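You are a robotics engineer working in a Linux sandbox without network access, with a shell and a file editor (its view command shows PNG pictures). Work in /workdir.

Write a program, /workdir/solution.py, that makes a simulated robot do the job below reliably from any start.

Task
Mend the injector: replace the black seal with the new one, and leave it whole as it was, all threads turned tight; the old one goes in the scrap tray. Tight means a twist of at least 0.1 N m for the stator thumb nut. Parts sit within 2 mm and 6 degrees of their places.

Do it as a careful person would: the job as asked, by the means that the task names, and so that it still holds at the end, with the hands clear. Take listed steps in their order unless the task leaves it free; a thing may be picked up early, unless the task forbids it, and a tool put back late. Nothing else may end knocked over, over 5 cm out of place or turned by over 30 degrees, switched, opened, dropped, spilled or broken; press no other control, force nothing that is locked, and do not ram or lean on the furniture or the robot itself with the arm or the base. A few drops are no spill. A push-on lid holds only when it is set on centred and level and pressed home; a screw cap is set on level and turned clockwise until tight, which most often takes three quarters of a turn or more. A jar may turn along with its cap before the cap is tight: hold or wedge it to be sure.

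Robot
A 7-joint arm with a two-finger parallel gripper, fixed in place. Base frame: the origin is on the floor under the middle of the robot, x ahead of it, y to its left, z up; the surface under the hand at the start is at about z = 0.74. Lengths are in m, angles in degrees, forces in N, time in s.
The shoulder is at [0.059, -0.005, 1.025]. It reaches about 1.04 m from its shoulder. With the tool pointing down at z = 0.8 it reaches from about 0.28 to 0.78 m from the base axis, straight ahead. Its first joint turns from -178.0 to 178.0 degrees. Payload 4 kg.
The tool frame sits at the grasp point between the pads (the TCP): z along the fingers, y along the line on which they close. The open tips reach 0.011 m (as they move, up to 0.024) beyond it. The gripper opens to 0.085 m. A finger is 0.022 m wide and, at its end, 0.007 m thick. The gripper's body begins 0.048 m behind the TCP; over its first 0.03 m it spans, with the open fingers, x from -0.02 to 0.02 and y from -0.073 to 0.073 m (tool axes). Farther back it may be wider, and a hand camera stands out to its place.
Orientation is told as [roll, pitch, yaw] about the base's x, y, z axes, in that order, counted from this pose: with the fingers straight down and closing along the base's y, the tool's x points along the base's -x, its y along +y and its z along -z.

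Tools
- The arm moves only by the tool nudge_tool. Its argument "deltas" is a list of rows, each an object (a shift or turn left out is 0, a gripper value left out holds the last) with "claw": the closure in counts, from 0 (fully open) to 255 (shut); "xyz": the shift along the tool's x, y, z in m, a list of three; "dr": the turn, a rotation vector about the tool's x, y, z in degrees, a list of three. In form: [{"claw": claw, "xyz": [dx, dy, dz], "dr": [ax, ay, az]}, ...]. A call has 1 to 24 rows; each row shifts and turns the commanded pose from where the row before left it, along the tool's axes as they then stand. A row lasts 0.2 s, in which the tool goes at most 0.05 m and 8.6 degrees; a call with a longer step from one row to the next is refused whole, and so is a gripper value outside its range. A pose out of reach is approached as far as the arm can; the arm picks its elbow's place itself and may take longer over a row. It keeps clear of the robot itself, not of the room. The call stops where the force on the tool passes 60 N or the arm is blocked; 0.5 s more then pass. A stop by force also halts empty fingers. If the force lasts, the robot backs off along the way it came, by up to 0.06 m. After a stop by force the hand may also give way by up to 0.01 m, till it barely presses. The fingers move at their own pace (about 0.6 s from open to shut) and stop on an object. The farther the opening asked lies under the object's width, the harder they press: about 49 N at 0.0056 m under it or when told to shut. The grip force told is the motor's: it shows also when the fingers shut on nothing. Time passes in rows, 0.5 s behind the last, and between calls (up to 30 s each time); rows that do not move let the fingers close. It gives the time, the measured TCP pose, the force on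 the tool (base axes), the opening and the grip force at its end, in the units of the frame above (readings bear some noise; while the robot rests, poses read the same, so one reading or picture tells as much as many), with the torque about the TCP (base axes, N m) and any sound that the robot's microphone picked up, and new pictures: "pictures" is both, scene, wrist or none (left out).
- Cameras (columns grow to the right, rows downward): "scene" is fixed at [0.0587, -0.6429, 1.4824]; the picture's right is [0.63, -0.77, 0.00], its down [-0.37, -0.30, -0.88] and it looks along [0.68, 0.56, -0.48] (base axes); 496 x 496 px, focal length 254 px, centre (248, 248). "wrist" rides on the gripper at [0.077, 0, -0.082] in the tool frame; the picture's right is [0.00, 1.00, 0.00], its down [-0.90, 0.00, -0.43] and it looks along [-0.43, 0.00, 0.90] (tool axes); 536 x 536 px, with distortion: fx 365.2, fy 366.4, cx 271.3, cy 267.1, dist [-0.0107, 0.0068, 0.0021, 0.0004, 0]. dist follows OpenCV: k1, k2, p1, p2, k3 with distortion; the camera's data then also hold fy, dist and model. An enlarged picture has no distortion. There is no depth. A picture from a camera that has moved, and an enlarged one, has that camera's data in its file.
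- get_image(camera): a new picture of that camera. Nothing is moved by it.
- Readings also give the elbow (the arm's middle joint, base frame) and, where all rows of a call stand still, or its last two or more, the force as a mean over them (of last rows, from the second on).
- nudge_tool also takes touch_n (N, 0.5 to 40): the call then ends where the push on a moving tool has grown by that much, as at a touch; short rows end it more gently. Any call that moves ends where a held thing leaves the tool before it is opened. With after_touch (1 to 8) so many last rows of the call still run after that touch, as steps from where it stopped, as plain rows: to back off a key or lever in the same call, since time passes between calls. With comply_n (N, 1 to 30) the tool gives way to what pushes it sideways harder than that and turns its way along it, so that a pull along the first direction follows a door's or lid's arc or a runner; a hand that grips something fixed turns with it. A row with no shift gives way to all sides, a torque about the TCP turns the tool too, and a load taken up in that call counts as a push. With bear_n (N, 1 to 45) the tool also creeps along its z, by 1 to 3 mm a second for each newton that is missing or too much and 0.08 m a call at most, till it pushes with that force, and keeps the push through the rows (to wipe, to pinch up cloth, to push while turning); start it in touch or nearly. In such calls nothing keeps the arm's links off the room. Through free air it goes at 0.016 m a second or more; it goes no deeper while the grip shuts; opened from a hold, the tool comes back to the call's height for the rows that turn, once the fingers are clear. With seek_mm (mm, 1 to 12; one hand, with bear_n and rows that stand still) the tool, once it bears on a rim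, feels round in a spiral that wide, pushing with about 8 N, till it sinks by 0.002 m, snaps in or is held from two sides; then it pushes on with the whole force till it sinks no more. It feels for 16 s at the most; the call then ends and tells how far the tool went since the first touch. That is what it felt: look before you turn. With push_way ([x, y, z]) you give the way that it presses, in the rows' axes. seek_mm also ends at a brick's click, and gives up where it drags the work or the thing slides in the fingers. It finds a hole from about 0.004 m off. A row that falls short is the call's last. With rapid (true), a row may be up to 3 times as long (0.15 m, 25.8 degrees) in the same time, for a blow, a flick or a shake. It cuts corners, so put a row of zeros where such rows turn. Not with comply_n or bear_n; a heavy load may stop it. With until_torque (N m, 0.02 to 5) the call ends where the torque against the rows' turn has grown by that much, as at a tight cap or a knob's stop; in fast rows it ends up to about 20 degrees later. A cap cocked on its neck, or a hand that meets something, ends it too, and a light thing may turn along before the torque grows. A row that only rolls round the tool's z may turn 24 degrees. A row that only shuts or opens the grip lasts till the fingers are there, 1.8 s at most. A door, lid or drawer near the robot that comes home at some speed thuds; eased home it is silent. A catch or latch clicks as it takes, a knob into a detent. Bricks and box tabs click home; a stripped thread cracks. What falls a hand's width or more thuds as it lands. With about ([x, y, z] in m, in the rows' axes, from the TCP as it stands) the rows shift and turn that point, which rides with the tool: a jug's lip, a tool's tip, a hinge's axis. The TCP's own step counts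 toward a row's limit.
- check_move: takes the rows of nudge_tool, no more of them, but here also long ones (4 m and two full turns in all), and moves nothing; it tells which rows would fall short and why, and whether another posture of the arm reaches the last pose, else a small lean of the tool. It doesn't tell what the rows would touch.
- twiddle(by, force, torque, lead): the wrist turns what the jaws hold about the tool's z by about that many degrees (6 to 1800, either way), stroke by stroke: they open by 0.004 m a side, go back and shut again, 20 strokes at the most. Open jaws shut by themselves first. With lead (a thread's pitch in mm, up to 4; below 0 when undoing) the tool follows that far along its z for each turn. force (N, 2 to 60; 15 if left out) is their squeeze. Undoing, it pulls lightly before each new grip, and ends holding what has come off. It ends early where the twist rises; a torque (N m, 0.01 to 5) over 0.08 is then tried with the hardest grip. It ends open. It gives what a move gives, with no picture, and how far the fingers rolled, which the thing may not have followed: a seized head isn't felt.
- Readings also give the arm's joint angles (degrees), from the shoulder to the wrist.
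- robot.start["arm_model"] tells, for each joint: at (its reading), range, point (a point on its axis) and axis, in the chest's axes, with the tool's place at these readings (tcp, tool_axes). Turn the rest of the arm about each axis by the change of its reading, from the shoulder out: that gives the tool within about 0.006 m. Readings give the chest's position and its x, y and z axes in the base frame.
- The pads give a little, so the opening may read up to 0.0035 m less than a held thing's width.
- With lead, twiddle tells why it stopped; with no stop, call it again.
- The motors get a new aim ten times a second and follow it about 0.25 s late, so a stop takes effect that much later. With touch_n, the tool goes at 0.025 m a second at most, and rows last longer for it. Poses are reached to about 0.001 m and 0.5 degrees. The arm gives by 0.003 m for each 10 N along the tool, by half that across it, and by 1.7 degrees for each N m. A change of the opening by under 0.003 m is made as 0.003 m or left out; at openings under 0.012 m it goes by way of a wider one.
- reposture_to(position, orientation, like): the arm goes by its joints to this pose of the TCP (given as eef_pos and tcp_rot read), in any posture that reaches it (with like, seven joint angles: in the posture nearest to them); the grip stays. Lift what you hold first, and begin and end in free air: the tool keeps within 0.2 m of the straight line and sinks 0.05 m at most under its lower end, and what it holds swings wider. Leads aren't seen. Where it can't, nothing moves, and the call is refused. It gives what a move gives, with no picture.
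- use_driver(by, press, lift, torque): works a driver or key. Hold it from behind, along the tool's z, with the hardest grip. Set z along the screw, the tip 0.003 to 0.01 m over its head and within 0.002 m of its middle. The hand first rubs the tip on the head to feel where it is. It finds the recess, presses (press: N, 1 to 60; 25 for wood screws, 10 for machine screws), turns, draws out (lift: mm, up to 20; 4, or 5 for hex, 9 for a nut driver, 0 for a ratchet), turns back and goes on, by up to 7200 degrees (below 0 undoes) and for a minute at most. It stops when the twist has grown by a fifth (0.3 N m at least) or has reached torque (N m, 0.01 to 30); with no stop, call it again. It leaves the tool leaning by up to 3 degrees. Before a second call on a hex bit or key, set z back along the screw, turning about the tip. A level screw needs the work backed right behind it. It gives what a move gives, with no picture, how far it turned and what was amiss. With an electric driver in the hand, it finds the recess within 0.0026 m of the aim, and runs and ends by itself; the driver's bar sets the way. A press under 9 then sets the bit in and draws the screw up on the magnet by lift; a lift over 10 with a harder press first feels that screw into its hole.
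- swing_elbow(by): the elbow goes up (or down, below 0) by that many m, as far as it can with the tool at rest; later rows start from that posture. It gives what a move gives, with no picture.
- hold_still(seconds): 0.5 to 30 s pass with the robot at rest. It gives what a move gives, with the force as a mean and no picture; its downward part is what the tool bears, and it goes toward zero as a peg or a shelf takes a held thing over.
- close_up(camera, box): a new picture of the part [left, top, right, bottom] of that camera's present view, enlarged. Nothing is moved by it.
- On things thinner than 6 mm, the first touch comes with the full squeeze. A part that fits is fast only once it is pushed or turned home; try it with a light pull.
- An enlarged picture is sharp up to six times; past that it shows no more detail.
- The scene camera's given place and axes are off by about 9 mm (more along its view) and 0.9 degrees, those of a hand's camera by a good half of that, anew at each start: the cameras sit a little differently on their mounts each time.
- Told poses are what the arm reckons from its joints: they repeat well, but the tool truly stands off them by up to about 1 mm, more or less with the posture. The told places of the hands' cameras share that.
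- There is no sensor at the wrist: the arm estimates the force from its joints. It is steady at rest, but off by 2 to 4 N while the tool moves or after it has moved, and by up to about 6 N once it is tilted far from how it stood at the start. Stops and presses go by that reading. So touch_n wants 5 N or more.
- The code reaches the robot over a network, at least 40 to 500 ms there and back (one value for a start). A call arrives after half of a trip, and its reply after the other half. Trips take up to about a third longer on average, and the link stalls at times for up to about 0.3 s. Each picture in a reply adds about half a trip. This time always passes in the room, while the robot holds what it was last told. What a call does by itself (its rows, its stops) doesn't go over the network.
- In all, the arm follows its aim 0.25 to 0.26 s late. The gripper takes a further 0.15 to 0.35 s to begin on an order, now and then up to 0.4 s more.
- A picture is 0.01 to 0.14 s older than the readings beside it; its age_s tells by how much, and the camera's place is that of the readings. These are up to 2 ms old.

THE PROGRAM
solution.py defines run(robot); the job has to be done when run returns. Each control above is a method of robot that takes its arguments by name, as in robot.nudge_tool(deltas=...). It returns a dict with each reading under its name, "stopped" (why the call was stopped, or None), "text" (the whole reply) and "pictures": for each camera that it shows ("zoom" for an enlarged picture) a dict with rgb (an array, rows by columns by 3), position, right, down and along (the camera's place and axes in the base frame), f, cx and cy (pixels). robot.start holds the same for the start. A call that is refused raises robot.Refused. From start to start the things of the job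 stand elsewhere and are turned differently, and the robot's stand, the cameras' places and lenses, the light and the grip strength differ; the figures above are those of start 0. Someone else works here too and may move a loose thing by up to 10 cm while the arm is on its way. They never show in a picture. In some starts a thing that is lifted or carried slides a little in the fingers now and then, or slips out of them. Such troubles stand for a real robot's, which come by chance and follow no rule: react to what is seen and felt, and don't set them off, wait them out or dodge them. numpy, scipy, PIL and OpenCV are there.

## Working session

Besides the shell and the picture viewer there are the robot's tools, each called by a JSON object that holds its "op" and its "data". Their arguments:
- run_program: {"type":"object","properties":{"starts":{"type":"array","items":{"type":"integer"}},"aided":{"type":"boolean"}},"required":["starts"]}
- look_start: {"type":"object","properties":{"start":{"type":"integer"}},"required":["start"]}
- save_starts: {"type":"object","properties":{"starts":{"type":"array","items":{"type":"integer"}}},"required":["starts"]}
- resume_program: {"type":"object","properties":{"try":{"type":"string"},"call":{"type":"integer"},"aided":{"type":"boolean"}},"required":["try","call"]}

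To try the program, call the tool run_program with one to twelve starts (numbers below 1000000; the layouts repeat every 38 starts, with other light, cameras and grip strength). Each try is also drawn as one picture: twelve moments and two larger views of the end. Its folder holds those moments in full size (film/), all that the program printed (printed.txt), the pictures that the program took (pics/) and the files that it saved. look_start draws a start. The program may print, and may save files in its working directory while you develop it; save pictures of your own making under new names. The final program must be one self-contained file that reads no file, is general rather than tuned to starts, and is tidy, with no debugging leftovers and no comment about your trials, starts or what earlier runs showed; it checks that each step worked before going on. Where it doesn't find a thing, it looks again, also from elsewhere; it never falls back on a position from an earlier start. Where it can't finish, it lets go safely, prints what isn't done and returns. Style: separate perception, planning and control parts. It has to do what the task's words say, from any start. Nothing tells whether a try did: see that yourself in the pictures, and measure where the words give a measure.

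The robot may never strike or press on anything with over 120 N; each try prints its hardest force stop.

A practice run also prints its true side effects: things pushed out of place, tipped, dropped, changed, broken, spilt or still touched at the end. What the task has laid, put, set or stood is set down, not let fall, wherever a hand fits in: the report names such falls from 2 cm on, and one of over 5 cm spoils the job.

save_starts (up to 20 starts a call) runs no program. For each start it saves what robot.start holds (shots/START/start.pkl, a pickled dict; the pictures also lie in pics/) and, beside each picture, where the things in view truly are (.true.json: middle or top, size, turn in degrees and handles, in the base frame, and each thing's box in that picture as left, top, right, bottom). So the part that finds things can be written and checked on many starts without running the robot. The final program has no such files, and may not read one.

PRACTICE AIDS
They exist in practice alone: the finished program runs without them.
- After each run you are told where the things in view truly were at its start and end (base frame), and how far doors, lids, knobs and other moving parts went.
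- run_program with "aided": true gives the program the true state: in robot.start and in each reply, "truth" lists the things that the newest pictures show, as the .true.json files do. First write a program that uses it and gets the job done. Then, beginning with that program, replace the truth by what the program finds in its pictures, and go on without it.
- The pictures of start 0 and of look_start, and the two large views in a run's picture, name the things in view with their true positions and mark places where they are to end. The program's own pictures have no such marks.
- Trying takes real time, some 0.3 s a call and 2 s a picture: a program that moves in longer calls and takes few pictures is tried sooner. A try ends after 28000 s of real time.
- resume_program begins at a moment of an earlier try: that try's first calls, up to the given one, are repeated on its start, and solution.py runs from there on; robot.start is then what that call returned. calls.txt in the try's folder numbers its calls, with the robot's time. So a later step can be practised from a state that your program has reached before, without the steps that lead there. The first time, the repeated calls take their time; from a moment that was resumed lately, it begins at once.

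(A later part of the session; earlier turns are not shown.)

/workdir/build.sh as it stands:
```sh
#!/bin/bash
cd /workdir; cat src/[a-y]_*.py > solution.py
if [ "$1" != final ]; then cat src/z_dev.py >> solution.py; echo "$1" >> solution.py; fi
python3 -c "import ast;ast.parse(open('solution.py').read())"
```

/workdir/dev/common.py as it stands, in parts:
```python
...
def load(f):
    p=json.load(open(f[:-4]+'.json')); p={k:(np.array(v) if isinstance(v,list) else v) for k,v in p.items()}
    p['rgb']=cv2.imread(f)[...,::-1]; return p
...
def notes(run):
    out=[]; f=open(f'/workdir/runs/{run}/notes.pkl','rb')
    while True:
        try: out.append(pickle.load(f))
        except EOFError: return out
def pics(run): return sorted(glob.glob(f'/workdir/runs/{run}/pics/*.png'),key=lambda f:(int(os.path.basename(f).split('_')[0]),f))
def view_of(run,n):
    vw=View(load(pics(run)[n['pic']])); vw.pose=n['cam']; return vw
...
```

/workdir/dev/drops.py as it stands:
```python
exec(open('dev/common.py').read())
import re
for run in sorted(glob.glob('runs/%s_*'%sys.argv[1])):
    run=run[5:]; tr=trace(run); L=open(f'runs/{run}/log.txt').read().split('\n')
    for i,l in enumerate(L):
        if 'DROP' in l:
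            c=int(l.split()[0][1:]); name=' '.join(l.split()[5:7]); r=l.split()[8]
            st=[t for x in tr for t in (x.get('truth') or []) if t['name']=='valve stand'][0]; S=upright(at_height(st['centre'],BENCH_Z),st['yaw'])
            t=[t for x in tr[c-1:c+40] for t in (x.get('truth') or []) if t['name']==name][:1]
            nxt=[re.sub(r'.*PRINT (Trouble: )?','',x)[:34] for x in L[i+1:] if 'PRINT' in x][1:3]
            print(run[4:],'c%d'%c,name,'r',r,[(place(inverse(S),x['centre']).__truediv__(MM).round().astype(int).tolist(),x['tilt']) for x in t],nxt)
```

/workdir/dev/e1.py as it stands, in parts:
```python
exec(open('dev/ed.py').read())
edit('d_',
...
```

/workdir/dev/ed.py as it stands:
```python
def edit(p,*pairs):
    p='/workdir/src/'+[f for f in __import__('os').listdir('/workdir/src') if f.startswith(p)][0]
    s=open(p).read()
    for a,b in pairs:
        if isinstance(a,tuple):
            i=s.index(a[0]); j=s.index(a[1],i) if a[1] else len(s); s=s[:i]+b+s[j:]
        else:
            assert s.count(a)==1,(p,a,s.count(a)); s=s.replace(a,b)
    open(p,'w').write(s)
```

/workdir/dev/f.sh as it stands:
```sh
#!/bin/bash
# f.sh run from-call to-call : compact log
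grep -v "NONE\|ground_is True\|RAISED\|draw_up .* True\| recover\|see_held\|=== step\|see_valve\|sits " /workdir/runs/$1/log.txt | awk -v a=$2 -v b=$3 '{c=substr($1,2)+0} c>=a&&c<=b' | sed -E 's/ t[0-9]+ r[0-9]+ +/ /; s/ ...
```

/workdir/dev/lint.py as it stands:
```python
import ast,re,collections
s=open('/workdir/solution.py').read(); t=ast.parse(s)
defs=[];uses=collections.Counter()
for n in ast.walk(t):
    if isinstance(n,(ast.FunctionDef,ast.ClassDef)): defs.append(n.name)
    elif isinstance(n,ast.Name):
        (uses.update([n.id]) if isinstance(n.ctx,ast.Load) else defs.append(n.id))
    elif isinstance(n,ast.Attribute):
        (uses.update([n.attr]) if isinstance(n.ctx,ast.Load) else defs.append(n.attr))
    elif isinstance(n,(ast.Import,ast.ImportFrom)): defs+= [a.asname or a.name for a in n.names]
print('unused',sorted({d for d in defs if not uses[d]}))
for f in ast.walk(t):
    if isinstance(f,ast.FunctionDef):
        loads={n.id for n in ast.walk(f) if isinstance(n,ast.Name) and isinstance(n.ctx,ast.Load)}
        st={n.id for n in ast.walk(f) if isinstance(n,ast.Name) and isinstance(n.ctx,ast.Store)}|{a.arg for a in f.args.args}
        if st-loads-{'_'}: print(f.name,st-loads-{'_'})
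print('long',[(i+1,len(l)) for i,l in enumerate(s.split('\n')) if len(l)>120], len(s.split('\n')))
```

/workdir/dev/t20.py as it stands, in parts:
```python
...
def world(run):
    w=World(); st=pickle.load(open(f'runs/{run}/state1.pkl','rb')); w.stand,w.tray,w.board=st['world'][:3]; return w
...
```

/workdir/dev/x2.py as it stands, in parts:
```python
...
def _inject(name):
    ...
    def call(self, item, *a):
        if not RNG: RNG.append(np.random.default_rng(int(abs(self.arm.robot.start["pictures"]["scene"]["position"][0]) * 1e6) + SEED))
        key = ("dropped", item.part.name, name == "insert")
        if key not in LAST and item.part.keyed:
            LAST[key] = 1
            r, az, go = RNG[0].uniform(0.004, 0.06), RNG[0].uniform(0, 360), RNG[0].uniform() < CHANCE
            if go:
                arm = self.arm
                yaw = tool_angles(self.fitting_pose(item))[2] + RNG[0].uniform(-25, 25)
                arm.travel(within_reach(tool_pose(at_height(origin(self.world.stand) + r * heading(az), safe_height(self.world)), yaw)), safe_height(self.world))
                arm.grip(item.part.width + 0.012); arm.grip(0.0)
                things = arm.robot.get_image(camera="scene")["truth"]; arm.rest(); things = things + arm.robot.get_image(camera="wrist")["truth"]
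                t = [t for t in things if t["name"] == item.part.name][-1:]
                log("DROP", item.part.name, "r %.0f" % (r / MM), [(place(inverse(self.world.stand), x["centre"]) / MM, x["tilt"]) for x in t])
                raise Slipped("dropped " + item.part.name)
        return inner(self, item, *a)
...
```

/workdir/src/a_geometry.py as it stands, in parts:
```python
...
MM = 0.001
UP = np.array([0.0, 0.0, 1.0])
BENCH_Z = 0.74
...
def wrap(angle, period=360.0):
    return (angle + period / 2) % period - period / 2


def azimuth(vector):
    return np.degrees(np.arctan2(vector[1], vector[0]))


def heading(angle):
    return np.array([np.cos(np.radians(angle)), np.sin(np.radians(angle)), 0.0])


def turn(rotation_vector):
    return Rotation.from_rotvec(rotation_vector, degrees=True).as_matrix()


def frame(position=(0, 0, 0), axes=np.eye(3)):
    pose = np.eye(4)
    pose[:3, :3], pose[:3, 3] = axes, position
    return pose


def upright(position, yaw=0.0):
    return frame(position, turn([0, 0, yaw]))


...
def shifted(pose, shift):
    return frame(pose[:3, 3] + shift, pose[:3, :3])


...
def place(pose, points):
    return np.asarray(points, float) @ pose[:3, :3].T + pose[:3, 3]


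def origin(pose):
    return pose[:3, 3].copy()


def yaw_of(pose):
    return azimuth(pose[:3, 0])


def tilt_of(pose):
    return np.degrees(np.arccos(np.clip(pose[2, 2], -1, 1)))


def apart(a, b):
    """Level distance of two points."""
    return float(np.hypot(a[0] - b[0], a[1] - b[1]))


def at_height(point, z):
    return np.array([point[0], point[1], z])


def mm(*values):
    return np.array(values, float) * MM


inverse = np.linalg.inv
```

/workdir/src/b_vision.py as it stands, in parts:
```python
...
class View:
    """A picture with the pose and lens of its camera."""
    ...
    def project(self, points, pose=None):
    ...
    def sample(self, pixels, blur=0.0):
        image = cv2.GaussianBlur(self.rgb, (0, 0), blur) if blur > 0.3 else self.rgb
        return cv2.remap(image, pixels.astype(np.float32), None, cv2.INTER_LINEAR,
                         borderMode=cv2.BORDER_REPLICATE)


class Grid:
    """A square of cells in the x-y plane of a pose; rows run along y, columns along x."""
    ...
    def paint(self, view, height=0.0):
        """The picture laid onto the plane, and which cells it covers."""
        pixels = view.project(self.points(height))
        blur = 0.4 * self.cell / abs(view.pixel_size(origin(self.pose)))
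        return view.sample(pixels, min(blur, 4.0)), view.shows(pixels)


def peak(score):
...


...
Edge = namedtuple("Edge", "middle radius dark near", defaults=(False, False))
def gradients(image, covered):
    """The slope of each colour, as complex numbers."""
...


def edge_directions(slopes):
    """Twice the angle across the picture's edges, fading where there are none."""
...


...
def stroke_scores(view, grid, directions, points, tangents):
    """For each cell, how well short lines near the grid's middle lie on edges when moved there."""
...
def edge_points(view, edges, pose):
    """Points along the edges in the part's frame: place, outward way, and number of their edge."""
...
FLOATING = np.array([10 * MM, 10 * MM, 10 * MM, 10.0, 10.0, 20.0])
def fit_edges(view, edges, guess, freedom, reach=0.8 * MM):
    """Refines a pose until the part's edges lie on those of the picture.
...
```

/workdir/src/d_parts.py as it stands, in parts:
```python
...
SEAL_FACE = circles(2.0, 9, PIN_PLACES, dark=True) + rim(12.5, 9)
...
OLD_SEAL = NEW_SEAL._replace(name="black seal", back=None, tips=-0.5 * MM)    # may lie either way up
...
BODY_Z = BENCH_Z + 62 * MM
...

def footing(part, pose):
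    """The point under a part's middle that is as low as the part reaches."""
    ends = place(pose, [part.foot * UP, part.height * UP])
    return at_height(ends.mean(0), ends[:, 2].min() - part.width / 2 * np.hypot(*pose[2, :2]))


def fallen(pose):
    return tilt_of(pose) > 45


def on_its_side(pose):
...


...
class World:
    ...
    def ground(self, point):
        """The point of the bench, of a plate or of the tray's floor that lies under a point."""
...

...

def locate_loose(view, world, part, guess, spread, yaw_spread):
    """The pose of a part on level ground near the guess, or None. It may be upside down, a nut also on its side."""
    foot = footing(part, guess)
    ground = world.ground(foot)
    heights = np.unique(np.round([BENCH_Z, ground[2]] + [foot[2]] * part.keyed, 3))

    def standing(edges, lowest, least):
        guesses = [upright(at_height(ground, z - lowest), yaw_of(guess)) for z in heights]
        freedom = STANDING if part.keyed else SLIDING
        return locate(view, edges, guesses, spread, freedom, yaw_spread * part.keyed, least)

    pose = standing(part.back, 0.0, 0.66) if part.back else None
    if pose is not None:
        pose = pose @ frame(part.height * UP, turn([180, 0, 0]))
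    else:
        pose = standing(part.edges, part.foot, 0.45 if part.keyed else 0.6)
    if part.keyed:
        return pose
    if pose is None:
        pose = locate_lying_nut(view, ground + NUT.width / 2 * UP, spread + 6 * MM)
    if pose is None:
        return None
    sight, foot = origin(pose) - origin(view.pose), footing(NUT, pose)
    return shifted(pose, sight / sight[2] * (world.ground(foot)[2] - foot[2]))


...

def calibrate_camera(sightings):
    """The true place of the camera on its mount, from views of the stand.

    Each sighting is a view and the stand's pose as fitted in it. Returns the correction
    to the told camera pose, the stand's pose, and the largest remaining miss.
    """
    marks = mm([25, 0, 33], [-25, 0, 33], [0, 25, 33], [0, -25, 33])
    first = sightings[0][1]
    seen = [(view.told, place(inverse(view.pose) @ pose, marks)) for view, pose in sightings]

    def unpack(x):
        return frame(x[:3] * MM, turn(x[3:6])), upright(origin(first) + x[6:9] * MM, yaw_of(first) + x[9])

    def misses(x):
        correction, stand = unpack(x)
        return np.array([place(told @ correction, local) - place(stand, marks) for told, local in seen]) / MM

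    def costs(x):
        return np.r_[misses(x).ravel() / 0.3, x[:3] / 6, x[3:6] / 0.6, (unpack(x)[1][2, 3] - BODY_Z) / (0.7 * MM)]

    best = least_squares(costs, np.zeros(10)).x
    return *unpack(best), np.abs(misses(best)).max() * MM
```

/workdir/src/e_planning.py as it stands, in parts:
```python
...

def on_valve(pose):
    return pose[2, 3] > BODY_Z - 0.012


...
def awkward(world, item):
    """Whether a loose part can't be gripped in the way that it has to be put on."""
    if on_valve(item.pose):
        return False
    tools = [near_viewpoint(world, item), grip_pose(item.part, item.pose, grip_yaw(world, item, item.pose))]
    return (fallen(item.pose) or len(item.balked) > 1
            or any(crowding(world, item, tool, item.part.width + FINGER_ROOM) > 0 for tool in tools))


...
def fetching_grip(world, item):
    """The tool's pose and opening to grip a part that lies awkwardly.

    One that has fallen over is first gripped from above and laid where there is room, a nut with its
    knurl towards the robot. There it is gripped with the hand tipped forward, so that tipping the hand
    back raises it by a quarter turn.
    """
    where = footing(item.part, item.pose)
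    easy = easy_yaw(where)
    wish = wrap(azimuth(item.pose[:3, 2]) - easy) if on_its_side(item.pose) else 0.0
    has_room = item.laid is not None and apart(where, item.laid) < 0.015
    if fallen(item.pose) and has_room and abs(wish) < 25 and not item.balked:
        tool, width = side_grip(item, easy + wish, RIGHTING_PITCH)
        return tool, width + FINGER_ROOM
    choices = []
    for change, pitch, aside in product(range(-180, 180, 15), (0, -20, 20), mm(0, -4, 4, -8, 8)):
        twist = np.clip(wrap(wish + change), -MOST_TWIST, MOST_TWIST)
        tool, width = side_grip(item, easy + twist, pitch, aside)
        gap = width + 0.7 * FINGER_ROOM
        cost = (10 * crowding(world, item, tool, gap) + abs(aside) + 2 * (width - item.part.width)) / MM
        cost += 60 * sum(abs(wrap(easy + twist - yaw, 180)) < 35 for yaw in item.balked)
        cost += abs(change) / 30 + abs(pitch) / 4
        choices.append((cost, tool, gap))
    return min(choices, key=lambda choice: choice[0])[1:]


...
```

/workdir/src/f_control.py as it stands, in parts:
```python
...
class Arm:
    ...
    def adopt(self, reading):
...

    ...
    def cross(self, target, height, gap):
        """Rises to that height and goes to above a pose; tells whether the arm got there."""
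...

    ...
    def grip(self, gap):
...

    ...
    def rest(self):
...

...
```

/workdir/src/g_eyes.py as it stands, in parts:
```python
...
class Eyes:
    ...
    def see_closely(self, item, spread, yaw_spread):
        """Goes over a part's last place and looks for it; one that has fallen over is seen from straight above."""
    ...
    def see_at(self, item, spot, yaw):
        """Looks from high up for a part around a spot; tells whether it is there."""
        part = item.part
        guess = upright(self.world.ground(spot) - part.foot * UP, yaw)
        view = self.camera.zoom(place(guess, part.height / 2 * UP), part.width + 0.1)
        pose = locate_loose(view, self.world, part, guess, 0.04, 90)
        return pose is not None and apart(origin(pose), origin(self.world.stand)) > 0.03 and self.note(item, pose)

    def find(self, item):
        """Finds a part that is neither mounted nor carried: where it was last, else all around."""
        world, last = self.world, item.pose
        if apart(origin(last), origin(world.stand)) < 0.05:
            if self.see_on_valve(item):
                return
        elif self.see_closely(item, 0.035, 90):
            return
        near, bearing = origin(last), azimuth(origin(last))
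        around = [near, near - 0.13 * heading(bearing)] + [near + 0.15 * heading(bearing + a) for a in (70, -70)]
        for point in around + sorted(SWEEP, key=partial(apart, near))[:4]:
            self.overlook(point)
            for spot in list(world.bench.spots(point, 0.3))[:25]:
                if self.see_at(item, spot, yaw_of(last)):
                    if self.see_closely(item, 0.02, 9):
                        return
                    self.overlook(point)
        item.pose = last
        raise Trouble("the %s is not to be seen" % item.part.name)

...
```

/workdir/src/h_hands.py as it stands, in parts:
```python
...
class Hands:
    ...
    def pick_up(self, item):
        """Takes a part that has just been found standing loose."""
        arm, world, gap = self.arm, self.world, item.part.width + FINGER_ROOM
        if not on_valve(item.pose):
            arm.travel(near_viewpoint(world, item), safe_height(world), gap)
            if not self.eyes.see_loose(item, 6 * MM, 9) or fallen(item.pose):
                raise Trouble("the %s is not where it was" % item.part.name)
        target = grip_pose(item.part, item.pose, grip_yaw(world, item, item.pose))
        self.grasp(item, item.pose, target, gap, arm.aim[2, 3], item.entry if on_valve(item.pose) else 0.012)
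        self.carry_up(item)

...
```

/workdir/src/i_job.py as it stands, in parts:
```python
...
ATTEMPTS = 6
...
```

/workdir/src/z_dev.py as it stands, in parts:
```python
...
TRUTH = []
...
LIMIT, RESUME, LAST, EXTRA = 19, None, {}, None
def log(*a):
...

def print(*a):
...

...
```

```bash
cd /workdir && cat > dev/t25.py <<'E'
exec(open('dev/common.py').read())
ring=np.array([10.8*MM*heading(a) for a in range(0,360,15)])
for run in sorted(os.listdir('runs')):
    if run[:3] not in ('015','017','018','019','021','027') or not os.path.exists(f'runs/{run}/notes.pkl'): continue
    out={}
    for n in notes(run):
        e=[Edge(*x) for x in n['edges']]
        if n['ok'] and any(abs(x.radius-12.5*MM)<1e-6 for x in e) and n['by'][0] in('see_loose','see_at','locate_stand'):
            top=[x for x in e if abs(x.radius-12.5*MM)<1e-6 and not x.near][0]
            c=place(n['pose'],top.middle)
            t=[t['name'] for t in n['truth'] if t['name'] in('new seal','black seal') and apart(t['centre'],c)<0.008]
            if not t: continue
            vw=view_of(run,n); col=np.median(vw.sample(vw.project(place(n['pose'],ring+top.middle))[None])[0],axis=0)
            out.setdefault(t[0][0],[]).append(col)
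    print(run[:3],run[9:],{k:(np.min(v,0).astype(int).tolist(),np.max(v,0).astype(int).tolist()) for k,v in sorted(out.items())})
for r in pickle.load(open('dev/lean.pkl','rb')):
    if r['run']=='027_start108' and r['pic']==48:
        vw=View(load(pics(r['run'])[48])); vw.pose=r['cam']; print(np.median(vw.sample(vw.project(place(r['pose'],ring+9*MM*UP))[None])[0],axis=0))
E
python3 dev/t25.py | tr -d "'()" | awk 'NR%2==0 || NR>38'
```

```text
015 59 {b: [107, 88, 61], [107, 88, 61], n: [189, 154, 91], [213, 171, 97]}
015 67 {b: [142, 119, 83], [142, 119, 83], n: [253, 205, 120], [254, 217, 127]}
015 71 {b: [167, 138, 101], [167, 138, 101], n: [181, 134, 70], [254, 211, 118]}
015 74 {}
017 78 {b: [124, 106, 76], [124, 106, 76], n: [191, 151, 89], [214, 170, 99]}
017 82 {b: [160, 140, 110], [160, 140, 110], n: [230, 194, 124], [244, 207, 133]}
017 85 {b: [132, 112, 77], [132, 112, 77], n: [240, 209, 123], [254, 220, 129]}
017 89 {b: [107, 88, 59], [107, 88, 59], n: [207, 169, 97], [244, 202, 119]}
017 92 {b: [143, 118, 87], [143, 118, 87], n: [187, 143, 84], [224, 172, 100]}
017 94 {b: [120, 99, 70], [120, 99, 70], n: [189, 149, 87], [203, 160, 94]}
018 11 {b: [54, 40, 28], [136, 112, 83], n: [206, 161, 96], [254, 213, 126]}
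018 2 {b: [67, 52, 35], [141, 121, 89], n: [198, 158, 90], [206, 165, 94]}
018 6 {}
018 9 {b: [113, 98, 71], [113, 98, 71], n: [173, 144, 84], [204, 171, 100]}
019 11 {b: [126, 104, 76], [177, 148, 112], n: [244, 194, 115], [254, 223, 132]}
019 6 {b: [145, 125, 93], [145, 125, 93], n: [220, 184, 110], [244, 204, 122]}
019 9 {b: [121, 105, 75], [121, 105, 75], n: [171, 145, 87], [187, 156, 91]}
021 103 {b: [158, 132, 98], [158, 132, 98], n: [241, 187, 109], [255, 207, 120]}
021 107 {b: [152, 126, 92], [152, 126, 92], n: [207, 159, 88], [224, 174, 97]}
021 108 {}
021 110 {b: [116, 96, 69], [116, 96, 69], n: [193, 152, 89], [229, 180, 104]}
027 0 {b: [111, 93, 66], [146, 126, 91], n: [145, 117, 66], [208, 168, 94]}
027 101 {}
027 108 {b: [218, 183, 134], [218, 183, 134], n: [253, 240, 141], [254, 254, 166]}
027 508 {b: [162, 138, 97], [162, 138, 97], n: [251, 206, 116], [255, 239, 134]}
027 526 {b: [140, 119, 85], [140, 119, 85], n: [194, 158, 90], [238, 195, 113]}
027 9 {b: [116, 101, 74], [116, 101, 74], n: [165, 140, 84], [192, 160, 94]}
[50.775 41.25  24.165]
```

```bash
cd /workdir && sed -i 's/^ring=.*/ring=np.array([r*MM*heading(a) for r in range(1,12) for a in range(0,360,30)])/' dev/t25.py && python3 dev/t25.py | tr -d "'()" > dev/o.txt; python3 - <<'E'
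import re,numpy as np
B=[];N=[]
for l in open('/workdir/dev/o.txt'):
    m=re.search(r'b: (\[.*?\]), (\[.*?\])',l); n=re.search(r'n: (\[.*?\]), (\[.*?\])',l)
    if m: B.append(eval(m[2]))
    if n: N.append(eval(n[1]))
print(sorted(B)[-5:],sorted(N)[:5]); print(l)
E
```

```text
[[71, 59, 48], [72, 53, 36], [77, 58, 45], [85, 64, 44], [93, 82, 66]] [[145, 116, 62], [158, 133, 81], [163, 119, 59], [163, 133, 76], [163, 138, 84]]
[46.94  36.844 21.054]
```

```bash
cd /workdir && python3 - <<'E'
exec(open('dev/ed.py').read())
edit('d_',
('''    return tilt_of(pose) > 45

''','''    return tilt_of(pose) > 12


def aslant(pose):
    return 12 < tilt_of(pose) < 168

'''),
('''def footing(part, pose):''','''def turned_over(part):
    """A part's pose in the frame of its back."""
    return frame(part.height * UP, turn([180, 0, 0]))


def footing(part, pose):'''),
('''        pose = pose @ frame(part.height * UP, turn([180, 0, 0]))
''','''        pose = pose @ turned_over(part)
'''),
('''    if part.keyed:
        return pose
    if pose is None:
        pose = locate_lying''','''    if part.keyed:
        wrong_seal = pose is not None and part.face is SEAL_FACE and looks_black(view, pose) != (part is OLD_SEAL)
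        return None if wrong_seal else pose
    if pose is None:
        pose = locate_lying'''),
('''def locate_loose(view''','''def looks_black(view, pose):
    """Whether the seal at a pose is the black one."""
    face = [radius * heading(angle) + 4.5 * UP for radius in range(1, 11) for angle in range(0, 360, 30)]
    return np.median(view.sample(view.project(place(pose, mm(*face)))[None])[..., 0]) < 115


def locate_loose(view'''),
('''def calibrate_camera(''','''def locate_leaning_disc(view, world, part, point, spread):
    """The pose of a disc near a point that leans on something or stands on its rim, or None."""
    point = at_height(point, BENCH_Z + 8 * MM)
    grid = Grid(upright(point + part.width / 2 * UP), spread + 0.7 * part.width, part.width / 55)
    directions = edge_directions(gradients(*grid.paint(view)))
    allowed = np.linalg.norm(grid.local, axis=-1) <= spread
    sight = (origin(view.pose) - point) / np.linalg.norm(origin(view.pose) - point)
    sides = [([edge for edge in edges if not edge.middle[:2].any()], within)
             for edges, within in ((part.edges, frame()), (part.back, turned_over(part))) if edges]
    tries = []
    for (edges, within), tilt, way in product(sides, range(20, 91, 10), range(0, 360, 15)):
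        pose = frame(axes=turn(tilt * heading(way)))
        if pose[:3, 2] @ sight > 0.2:
            pose = shifted(pose, point - footing(part, pose @ within))
            points, outward, _ = edge_points(view, edges, pose)
            score = allowed * stroke_scores(view, grid, directions, place(inverse(grid.pose) @ pose, points),
                                            np.cross(UP, outward) @ pose[:3, :3].T)
            tries.append((score.max(), edges, shifted(pose, grid.local[peak(score)]), within))
    best_support, best_pose = 0.82, None
    for _, edges, guess, within in sorted(tries, key=lambda found: -found[0])[:4]:
        fit = fit_edges(view, edges, guess, FLOATING * [2, 2, 2, 1.5, 1.5, 0], 2 * grid.cell)
        pose = fit.pose @ within
        foot = footing(part, pose)
        rests = min(abs(foot[2] - BENCH_Z), abs(foot[2] - world.ground(foot)[2])) < 6 * MM
        if rests and aslant(pose) and fit.support.min() > 0.65 and fit.support.mean() > best_support:
            best_support, best_pose = fit.support.mean(), pose
    return best_pose


def calibrate_camera('''))
edit('e_',
('''def on_valve(pose):
    return pose[2, 3] > BODY_Z - 0.012''','''def on_valve(item):
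    return footing(item.part, item.pose)[2] > BODY_Z - 0.02'''),
('    if on_valve(item.pose):','    if on_valve(item):'),
('''    wish = wrap(azimuth(item.pose[:3, 2]) - easy) if on_its_side(item.pose) else 0.0
''','''    wish = wrap(azimuth(item.pose[:3, 2]) - easy + 180 * (tilt_of(item.pose) < 53)) * aslant(item.pose)
'''),
('''        cost += abs(change) / 30 + abs(pitch) / 4
''','''        cost += abs(change) / 30 + abs(pitch) / 4 + 3 * abs(wrap(change, 180)) * (item.part.keyed and aslant(item.pose))
'''))
edit('h_',('if not on_valve(item.pose):','if not on_valve(item):'),('item.entry if on_valve(item.pose) else','item.entry if on_valve(item) else'))
edit('g_',
('''        pose = locate_loose(view, self.world, part, guess, 0.04, 90)
''','''        pose = locate_leaning_disc(view, self.world, part, spot, 0.04) if part.keyed else None
        if pose is None:
            pose = locate_loose(view, self.world, part, guess, 0.04, 90)
'''),
('''                    if self.see_closely(item, 0.02, 9):''','''                    if (item.part.keyed and aslant(item.pose)) or self.see_closely(item, 0.02, 9):'''))
E
cat >> src/z_dev.py <<'E'

_leaning = locate_leaning_disc
def locate_leaning_disc(view, world, part, point, spread):
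    pose = _leaning(view, world, part, point, spread)
    if pose is not None:
        log("      leaning", place(pose, (part.height + part.foot) / 2 * UP) / MM, tilt_of(pose), azimuth(pose[:3, 2]), [(np.array(t["centre"]) / MM, t["tilt"]) for t in TRUTH if "centre" in t and apart(t["centre"], origin(pose)) < 0.03])
    return pose
E
./build.sh final; python3 dev/lint.py; grep -n "RESUME" src/z_dev.py | head -3; python3 - <<'E'
import pickle
for s,k in ((101,4),(108,5),(508,7),(9,8)):
    print(s,pickle.load(open(f'/workdir/runs/027_start{s}/state{k}.pkl','rb'))['calls'])
E
```

```text
unused ['_', '__init__']
long [] 1762
10:LIMIT, RESUME, LAST, EXTRA = 19, None, {}, None
93:    if RESUME:
94:        st = pickle.load(open("/workdir/runs/%s/state%d.pkl" % RESUME, "rb")); first = RESUME[1]
101 137
108 149
508 371
9 345
```

```bash
cd /workdir && cat > dev/res.sh <<'E'
#!/bin/bash
# res.sh run step item : build to resume after an injected drop
./build.sh "
RESUME = ('$1', $2); LIMIT = $2 + 1; ATTEMPTS = 4
def EXTRA(job):
    job.arm.adopt(job.robot._r.start)
    item = getattr(job.world, '$3'); item.mounted = False; item.held = None
    item.pose = upright(job.world.ground(origin(job.arm.pose)), yaw_of(job.world.stand))
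    job.arm.rest(); job.arm.grip(0.04)
    return []
"
E
chmod +x dev/res.sh; dev/res.sh 027_start101 4 ring
```

```text
(no output)
```

{"op": "resume_program", "data": {"try": "027_start101", "call": 153, "aided": true}}

```text
start 101: the program ran to its end; ended at 540 s after 60 calls; force stops 0; side effects: none; picture: runs/028_start101/film.png
truly, at the start (base frame, m): valve stand middle [0.663, 0.354, 0.791], turned 12.0 degrees; new seal middle [0.337, 0.519, 0.759], turned -34.0 degrees; stator ring middle [0.663, 0.354, 0.811], turned 12.0 degrees; stator head middle [0.663, 0.354, 0.827], turned 12.0 degrees; stator thumb nut middle [0.643, 0.349, 0.846], turned 12.0 degrees; scrap top [0.516, 0.433, 0.744], turned -107.0 degrees
truly, at the end (base frame, m): valve stand middle [0.663, 0.354, 0.791], turned 12.0 degrees; new seal middle [0.337, 0.519, 0.759], turned -34.0 degrees; stator ring middle [0.539, 0.223, 0.749], turned 142.0 degrees; stator head middle [0.688, 0.142, 0.75], turned -5.0 degrees; stator thumb nut middle [0.523, 0.297, 0.751], turned 101.0 degrees; stator thumb nut middle [0.619, 0.209, 0.751], turned 117.0 degrees; scrap top [0.516, 0.433, 0.744], turned -107.0 degrees; scrap tray middle [0.516, 0.433, 0.754], turned -107.0 degrees
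The injector is mended.
```

```bash
cd /workdir && dev/res.sh 027_start108 5 old_seal
```

```text
(no output)
```

{"op": "resume_program", "data": {"try": "027_start108", "call": 166, "aided": true}}

```text
start 108: the program ran to its end; ended at 589 s after 102 calls; force stops 0; side effects: none; picture: runs/029_start108/film.png
truly, at the start (base frame, m): valve stand middle [0.146, 0.459, 0.791], turned 5.0 degrees; new seal middle [-0.14, 0.511, 0.759], turned -26.0 degrees; stator ring middle [0.146, 0.459, 0.811], turned 5.0 degrees; stator head middle [0.146, 0.459, 0.827], turned 5.0 degrees; stator thumb nut middle [0.125, 0.457, 0.846], turned 5.0 degrees; stator thumb nut middle [0.167, 0.461, 0.846], turned 5.0 degrees; scrap top [0.0, 0.508, 0.744], turned -91.0 degrees; seal board middle [-0.14, 0.511, 0.747], turned -26.0 degrees; scrap tray middle [0.0, 0.508, 0.754], turned -91.0 degrees
truly, at the end (base frame, m): valve stand middle [0.147, 0.459, 0.791], turned 5.0 degrees; new seal middle [-0.14, 0.511, 0.759], turned -26.0 degrees; stator ring middle [0.272, 0.547, 0.749], turned -5.0 degrees; stator head middle [0.128, 0.612, 0.75], turned 9.0 degrees; stator thumb nut middle [-0.084, 0.598, 0.751], turned 126.0 degrees; stator thumb nut middle [0.3, 0.459, 0.751], turned 72.0 degrees; black seal middle [0.015, 0.509, 0.748], turned -89.0 degrees; scrap top [0.005, 0.508, 0.744], turned -91.0 degrees; scrap tray middle [0.005, 0.508, 0.754], turned -91.0 degrees; seal board middle [-0.14, 0.511, 0.747], turned -26.0 degrees
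Trouble: the black seal is not where it was
The injector is mended.
```

```bash
cd /workdir; for r in $(ls runs | tail -2); do echo == $r; dev/f.sh $r 0 400 | head -30; done
```

```text
== 028_start101
c10 p6 leaning [636.22 311.4 788.05] 49.07 -115.36 [(([636., 311., 788.]), 49)]
c10 p6 find ring [639.13 317.55 782.15] tilt 49 az -115
c27 p7 set_down ring [586.14 138.15 740.] tilt 0 az 0
c27 p7 fetch ring 
c30 p8 see_closely ok 0.94 [1. 0.93 1. 1. 0.] d [0.02 -0. 0.3] yaw 5.0 tilt 0.0
c30 p8 find ring [586.13 138.16 740.3] tilt 0 az 0
c33 p9 pick_up ok 0.95 [1. 0.96 0.32 1. 0.61] d [0.03 -0.32 0.38] yaw -0.5 tilt 0.0
c46 p10 pick_up ring held [-0.36 0.2 22.62] lean 0.4
c56 p12 set_down ring [538.85 222.6 740.] tilt 0 az 0
c60 p12 PRINT The injector is mended.
== 029_start108
c10 p6 see_at find ok 0.68 [0.36 1. 0.39 0.51] d [4.63 12.72 -0.53] yaw 48.5 tilt 0.0
c20 p16 see_at find ok 0.7 [1. 0.39 0.48 0.49] d [-14.55 -19.07 -0.61] yaw -41.3 tilt 0.0
c27 p23 leaning [27.99 574.07 756.3] 90.03 -81.71 [(([27., 575., 753.]), 90)]
c27 p23 find black seal [27.34 578.52 756.3] tilt 90 az -82
c49 p24 shift_grip black seal held [3.65 -0.94 24.71] lean 30.0
c56 p24 set_down black seal [379.6 459.47 740.] tilt 0 az -0
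c56 p24 set_down black seal [379.6 459.47 740.] tilt 0 az -0
c56 p24 fetch black seal 
c59 p25 see_closely ok 0.74 [0.54 0.81 0.97 1.] d [2.51 1.14 0.08] yaw 30.3 tilt 0.0
c59 p25 find black seal [382.09 458.28 740.08] tilt 0 az 0
c62 p26 PRINT Trouble: the black seal is not where it was
c70 p29 see_at find ok 0.86 [0.25 1. 0.95 1.] d [0.03 0.82 -0.08] yaw -0.1 tilt 0.0
c72 p30 see_closely ok 0.75 [0.37 0.86 1. 1.] d [-0.95 -0.53 -0.05] yaw 3.8 tilt 0.0
c72 p30 find black seal [417.23 516.58 739.95] tilt 0 az 0
c75 p31 pick_up ok 0.82 [0.19 1. 0.94 1.] d [0.26 -0.02 0.19] yaw 2.4 tilt 0.0
c85 p33 pick_up black seal held [0.14 -0.2 24.42] lean 0.3
c95 p35 set_down black seal [11.76 508.26 744.] tilt 0 az 0
c98 p36 lies_in_tray black seal True
c102 p36 PRINT The injector is mended.
```

```bash
cd /workdir && sed -i 's/RNG\[0\].uniform(0.004, 0.06)/RNG[0].uniform(0.01, 0.09)/' dev/x2.py && ./build.sh "$(cat dev/x2.py; echo 'SEED, CHANCE, LIMIT = 2, 0.6, 9')"
```

```text
(no output)
```

{"op": "run_program", "data": {"starts": [500,501,503,505,510,513,520,527], "aided": true}}

```text
start 500: the program ran to its end; ended at 896 s after 291 calls; force stops 0; side effects: none; picture: runs/030_start500/film.png
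truly, at the start (base frame, m): valve stand middle [0.518, 0.266, 0.791], turned -61.0 degrees; new seal middle [0.272, 0.52, 0.759], turned -45.0 degrees; stator ring middle [0.518, 0.266, 0.811], turned -61.0 degrees; stator head middle [0.518, 0.266, 0.827], turned -61.0 degrees; scrap top [0.47, 0.454, 0.744], turned 37.0 degrees
truly, at the end (base frame, m): valve stand middle [0.519, 0.265, 0.791], turned -61.0 degrees; new seal middle [0.272, 0.52, 0.759], turned -45.0 degrees; stator ring middle [0.519, 0.266, 0.811], turned -60.0 degrees; stator head middle [0.394, 0.264, 0.768], turned 32.0 degrees; scrap top [0.47, 0.454, 0.744], turned 37.0 degrees
Trouble: dropped stator head
Trouble: the stator head is not to be seen
Not done: take off the stator head; take off

start 501: the program ran to its end; ended at 911 s after 342 calls; force stops 0; side effects: none; picture: runs/030_start501/film.png
truly, at the start (base frame, m): valve stand middle [0.607, 0.356, 0.791], turned -29.0 degrees; new seal middle [0.361, 0.495, 0.759], turned -43.0 degrees; stator ring middle [0.607, 0.356, 0.811], turned -29.0 degrees; stator head middle [0.607, 0.356, 0.827], turned -29.0 degrees; stator thumb nut middle [0.589, 0.366, 0.846], turned -29.0 degrees; stator thumb nut middle [0.625, 0.345, 0.846], turned -29.0 degrees; scrap top [0.423, 0.384, 0.744], turned 61.0 degrees; scrap tray middle [0.423, 0.384, 0.754], turned 61.0 degrees; seal board middle [0.361, 0.495, 0.747], turned -43.0 degrees
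truly, at the end (base frame, m): valve stand middle [0.607, 0.356, 0.791], turned -29.0 degrees; stator ring middle [0.174, 0.035, 0.055], turned -2.0 degrees; stator head middle [0.644, 0.194, 0.75], turned -152.0 degrees; stator thumb nut middle [0.605, 0.122, 0.748], turned 76.0 degrees; scrap top [0.423, 0.384, 0.744], turned 61.0 degrees
Trouble: dropped stator head
Trouble: dropped stator ring
Trouble: the stator ring is not to be seen
Not done: take off the stator ring; lay the

start 503: the program ran to its end; ended at 1257 s after 708 calls; force stops 0; side effects: none; picture: runs/030_start503/film.png
truly, at the start (base frame, m): valve stand middle [0.649, 0.239, 0.791], turned -84.0 degrees; new seal middle [0.436, 0.53, 0.759], turned -29.0 degrees; stator ring middle [0.649, 0.239, 0.811], turned -84.0 degrees; stator head middle [0.649, 0.239, 0.827], turned -84.0 degrees; stator thumb nut middle [0.647, 0.26, 0.846], turned -84.0 degrees; stator thumb nut middle [0.652, 0.218, 0.846], turned -84.0 degrees; scrap top [0.539, 0.454, 0.744], turned -128.0 degrees
truly, at the end (base frame, m): valve stand middle [0.65, 0.239, 0.791], turned -84.0 degrees; stator ring middle [0.65, 0.239, 0.811], turned -83.0 degrees; stator head middle [0.65, 0.239, 0.828], turned 95.0 degrees; stator thumb nut middle [0.516, 0.304, 0.751], turned 14.0 degrees; stator thumb nut middle [0.464, 0.363, 0.751], turned 32.0 degrees; black seal middle [0.54, 0.45, 0.748], turned -138.0 degrees; scrap top [0.54, 0.455, 0.744], turned -128.0 degrees; scrap tray middle [0.54, 0.455, 0.754], turned -128.0 degrees
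Trouble: dropped stator head
Trouble: dropped stator ring
Trouble: dropped black seal
Trouble: dropped new seal
Trouble: dropped new seal
Trouble: dropped stator head
Trouble: the stator head did not go on
Trouble: the stator head is not where it was
The injector is mended.

start 505: the program ran to its end; ended at 1396 s after 558 calls; force stops 0; side effects: none; picture: runs/030_start505/film.png
truly, at the start (base frame, m): valve stand middle [0.635, 0.309, 0.791], turned -78.0 degrees; new seal middle [0.235, 0.544, 0.759], turned -73.0 degrees; stator ring middle [0.635, 0.309, 0.811], turned -78.0 degrees; stator head middle [0.635, 0.309, 0.827], turned -78.0 degrees; stator thumb nut middle [0.631, 0.33, 0.846], turned -78.0 degrees; scrap top [0.392, 0.457, 0.744], turned -23.0 degrees
truly, at the end (base frame, m): valve stand middle [0.635, 0.309, 0.791], turned -78.0 degrees; stator ring middle [0.636, 0.309, 0.811], turned -79.0 degrees; stator head middle [0.758, 0.445, 0.765], turned 98.0 degrees; black seal middle [0.388, 0.458, 0.748], turned -125.0 degrees; scrap top [0.392, 0.457, 0.744], turned -23.0 degrees
Trouble: a part slipped from the fingers
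Trouble: dropped black seal
Trouble: dropped new seal
Trouble: dropped new seal
Trouble: the new seal is not where it was
Trouble: dropped stator head
Trouble: the stator head is not to be seen
Not done: put on the stator head

start 510: the program ran to its end; ended at 932 s after 481 calls; force stops 0; side effects: none; picture: runs/030_start510/film.png
truly, at the start (base frame, m): valve stand middle [0.574, 0.319, 0.791], turned -55.0 degrees; new seal middle [0.332, 0.56, 0.759], turned -66.0 degrees; stator ring middle [0.574, 0.319, 0.811], turned -55.0 degrees; stator head middle [0.574, 0.319, 0.827], turned -55.0 degrees; stator thumb nut middle [0.562, 0.336, 0.846], turned -55.0 degrees; stator thumb nut middle [0.586, 0.301, 0.846], turned -55.0 degrees; scrap top [0.45, 0.476, 0.744], turned -159.0 degrees; seal board middle [0.332, 0.56, 0.747], turned -66.0 degrees; scrap tray middle [0.45, 0.476, 0.754], turned -159.0 degrees
truly, at the end (base frame, m): valve stand middle [0.574, 0.319, 0.791], turned -55.0 degrees; stator ring middle [0.574, 0.319, 0.811], turned -54.0 degrees; stator head middle [0.574, 0.318, 0.828], turned -56.0 degrees; stator thumb nut middle [0.65, 0.186, 0.751], turned 27.0 degrees; stator thumb nut middle [0.427, 0.353, 0.751], turned 54.0 degrees; black seal middle [0.452, 0.478, 0.748], turned -133.0 degrees; scrap top [0.45, 0.476, 0.744], turned -159.0 degrees; scrap tray middle [0.45, 0.476, 0.754], turned -159.0 degrees
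Trouble: dropped stator head
Trouble: dropped stator ring
Trouble: dropped black seal
The injector is mended.

start 513: the program ran to its end; ended at 1051 s after 505 calls; force stops 0; side effects: none; picture: runs/030_start513/film.png
truly, at the start (base frame, m): valve stand middle [0.65, 0.303, 0.791], turned -45.0 degrees; new seal middle [0.326, 0.582, 0.759], turned -15.0 degrees; stator ring middle [0.65, 0.303, 0.811], turned -45.0 degrees; stator head middle [0.65, 0.303, 0.827], turned -45.0 degrees; stator thumb nut middle [0.636, 0.318, 0.846], turned -45.0 degrees; stator thumb nut middle [0.665, 0.288, 0.846], turned -45.0 degrees; scrap top [0.502, 0.513, 0.744], turned -64.0 degrees
truly, at the end (base frame, m): valve stand middle [0.65, 0.303, 0.791], turned -45.0 degrees; stator ring middle [0.651, 0.303, 0.811], turned -45.0 degrees; stator head middle [0.65, 0.304, 0.828], turned 135.0 degrees; stator thumb nut middle [0.526, 0.385, 0.751], turned 49.0 degrees; black seal middle [0.507, 0.523, 0.748], turned 49.0 degrees; scrap top [0.503, 0.513, 0.744], turned -64.0 degrees; scrap tray middle [0.503, 0.513, 0.754], turned -64.0 degrees
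Trouble: dropped stator head
Trouble: dropped stator ring
Trouble: dropped stator head
The injector is mended.

start 520: the program ran to its end; ended at 945 s after 515 calls; force stops 0; side effects: none; picture: runs/030_start520/film.png
truly, at the start (base frame, m): valve stand middle [0.294, 0.53, 0.791], turned -81.0 degrees; new seal middle [-0.143, 0.491, 0.759], turned -8.0 degrees; stator ring middle [0.294, 0.53, 0.811], turned -81.0 degrees; stator head middle [0.294, 0.53, 0.827], turned -81.0 degrees; stator thumb nut middle [0.291, 0.551, 0.846], turned -81.0 degrees; stator thumb nut middle [0.297, 0.51, 0.846], turned -81.0 degrees; scrap top [-0.002, 0.556, 0.744], turned 142.0 degrees; scrap tray middle [-0.002, 0.556, 0.754], turned 142.0 degrees; seal board middle [-0.143, 0.491, 0.747], turned -8.0 degrees
truly, at the end (base frame, m): valve stand middle [0.294, 0.53, 0.791], turned -81.0 degrees; stator ring middle [0.294, 0.53, 0.811], turned 99.0 degrees; stator head middle [0.294, 0.531, 0.828], turned -82.0 degrees; stator thumb nut middle [0.142, 0.538, 0.751], turned 14.0 degrees; stator thumb nut middle [0.438, 0.491, 0.751], turned -14.0 degrees; black seal middle [-0.009, 0.562, 0.748], turned -79.0 degrees; scrap top [-0.002, 0.556, 0.744], turned 142.0 degrees; scrap tray middle [-0.002, 0.556, 0.754], turned 142.0 degrees
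Trouble: dropped black seal
Trouble: dropped new seal
Trouble: dropped new seal
Trouble: dropped stator ring
Trouble: dropped stator head
The injector is mended.

start 527: the program ran to its end; ended at 1537 s after 803 calls; force stops 0; side effects: none; picture: runs/030_start527/film.png
truly, at the start (base frame, m): valve stand middle [0.24, 0.459, 0.791], turned 60.0 degrees; new seal middle [-0.132, 0.559, 0.759], turned 17.0 degrees; stator ring middle [0.24, 0.459, 0.811], turned 60.0 degrees; stator head middle [0.24, 0.459, 0.827], turned 60.0 degrees; stator thumb nut middle [0.229, 0.441, 0.846], turned 60.0 degrees; stator thumb nut middle [0.251, 0.477, 0.846], turned 60.0 degrees; scrap top [0.027, 0.524, 0.744], turned 36.0 degrees; scrap tray middle [0.027, 0.524, 0.754], turned 36.0 degrees; seal board middle [-0.132, 0.559, 0.747], turned 17.0 degrees
truly, at the end (base frame, m): valve stand middle [0.24, 0.459, 0.791], turned 60.0 degrees; stator ring middle [0.24, 0.459, 0.811], turned -121.0 degrees; stator head middle [0.24, 0.459, 0.828], turned -120.0 degrees; stator thumb nut middle [0.125, 0.582, 0.751], turned -124.0 degrees; black seal middle [0.032, 0.526, 0.748], turned 96.0 degrees; scrap top [0.027, 0.524, 0.744], turned 36.0 degrees; scrap tray middle [0.027, 0.524, 0.754], turned 36.0 degrees
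Trouble: a part slipped from the fingers
Trouble: dropped stator head
Trouble: dropped stator ring
Trouble: dropped black seal
Trouble: dropped stator ring
Trouble: the stator head is not where it was
Trouble: dropped stator head
The injector is mended.
```

```bash
cd /workdir; python3 dev/drops.py 030 | cut -c1-150
```

```text
start500 c110 stator head r 18 [([-58, -109, 28], 90)] ['the stator head is not to be seen', 'Not done: take off the stator head']
start501 c112 stator head r 49 [([-102, -204, 10], 0)] ['dropped stator ring', 'the stator ring is not to be seen']
start501 c173 stator ring r 47 [([-223, -491, -685], 0)] ['the stator ring is not to be seen', 'Not done: take off the stator ring']
start503 c110 stator head r 11 [([-8, -151, 10], 180)] ['dropped stator ring', 'dropped black seal']
start503 c220 stator ring r 36 [([64, 106, 9], 180)] ['dropped black seal', 'dropped new seal']
start503 c326 black seal r 69 [([-35, 79, 4], 180)] ['dropped new seal', 'dropped new seal']
start503 c413 new seal r 86 [([36, -62, 4], 180)] ['dropped new seal', 'dropped stator head']
start503 c432 new seal r 85 [([-60, 68, 4], 180)] ['dropped stator head', 'the stator head did not go on']
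start503 c586 stator head r 85 [([-82, 170, 10], 0)] ['the stator head did not go on', 'the stator head is not where it wa']
start505 c175 black seal r 60 [([-1, -116, 5], 0)] ['dropped new seal', 'dropped new seal']
start505 c236 new seal r 69 [([151, 133, 4], 180)] ['dropped new seal', 'the new seal is not where it was']
start505 c266 new seal r 77 [([-85, -127, 4], 0)] ['the new seal is not where it was', 'dropped stator head']
start505 c409 stator head r 14 [([-107, 149, 25], 132)] ['the stator head is not to be seen', 'Not done: put on the stator head']
start510 c107 stator head r 38 [([-247, 181, 10], 180)] ['dropped stator ring', 'dropped black seal']
start510 c226 stator ring r 56 [([-82, 19, 22], 32)] ['dropped black seal', 'The injector is mended.']
start510 c302 black seal r 75 [([28, -71, 4], 180)] ['The injector is mended.']
start513 c104 stator head r 52 [([-113, 103, 10], 180)] ['dropped stator ring', 'dropped stator head']
start513 c304 stator ring r 62 [([-60, 13, 31], 0)] ['dropped stator head', 'The injector is mended.']
start513 c393 stator head r 88 [([-17, 182, 10], 180)] ['The injector is mended.']
start520 c165 black seal r 21 [([-38, -105, 4], 180)] ['dropped new seal', 'dropped new seal']
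start520 c228 new seal r 82 [([94, 46, 4], 180)] ['dropped new seal', 'dropped stator ring']
start520 c247 new seal r 49 [([2, 48, 26], 180)] ['dropped stator ring', 'dropped stator head']
start520 c380 stator ring r 36 [([-108, 107, 9], 0)] ['dropped stator head', 'The injector is mended.']
start520 c443 stator head r 70 [([33, 67, 21], 31)] ['The injector is mended.']
start527 c198 stator head r 30 [([52, 102, 10], 180)] ['dropped stator ring', 'dropped black seal']
start527 c307 stator ring r 30 [([56, 151, 23], 35)] ['dropped black seal', 'dropped stator ring']
start527 c439 black seal r 14 [([179, 71, 13], 90)] ['dropped stator ring', 'the stator head is not where it wa']
start527 c650 stator ring r 36 [([-152, -24, 9], 0)] ['the stator head is not where it wa', 'dropped stator head']
start527 c727 stator head r 62 [([-8, 67, 21], 31)] ['The injector is mended.']
```

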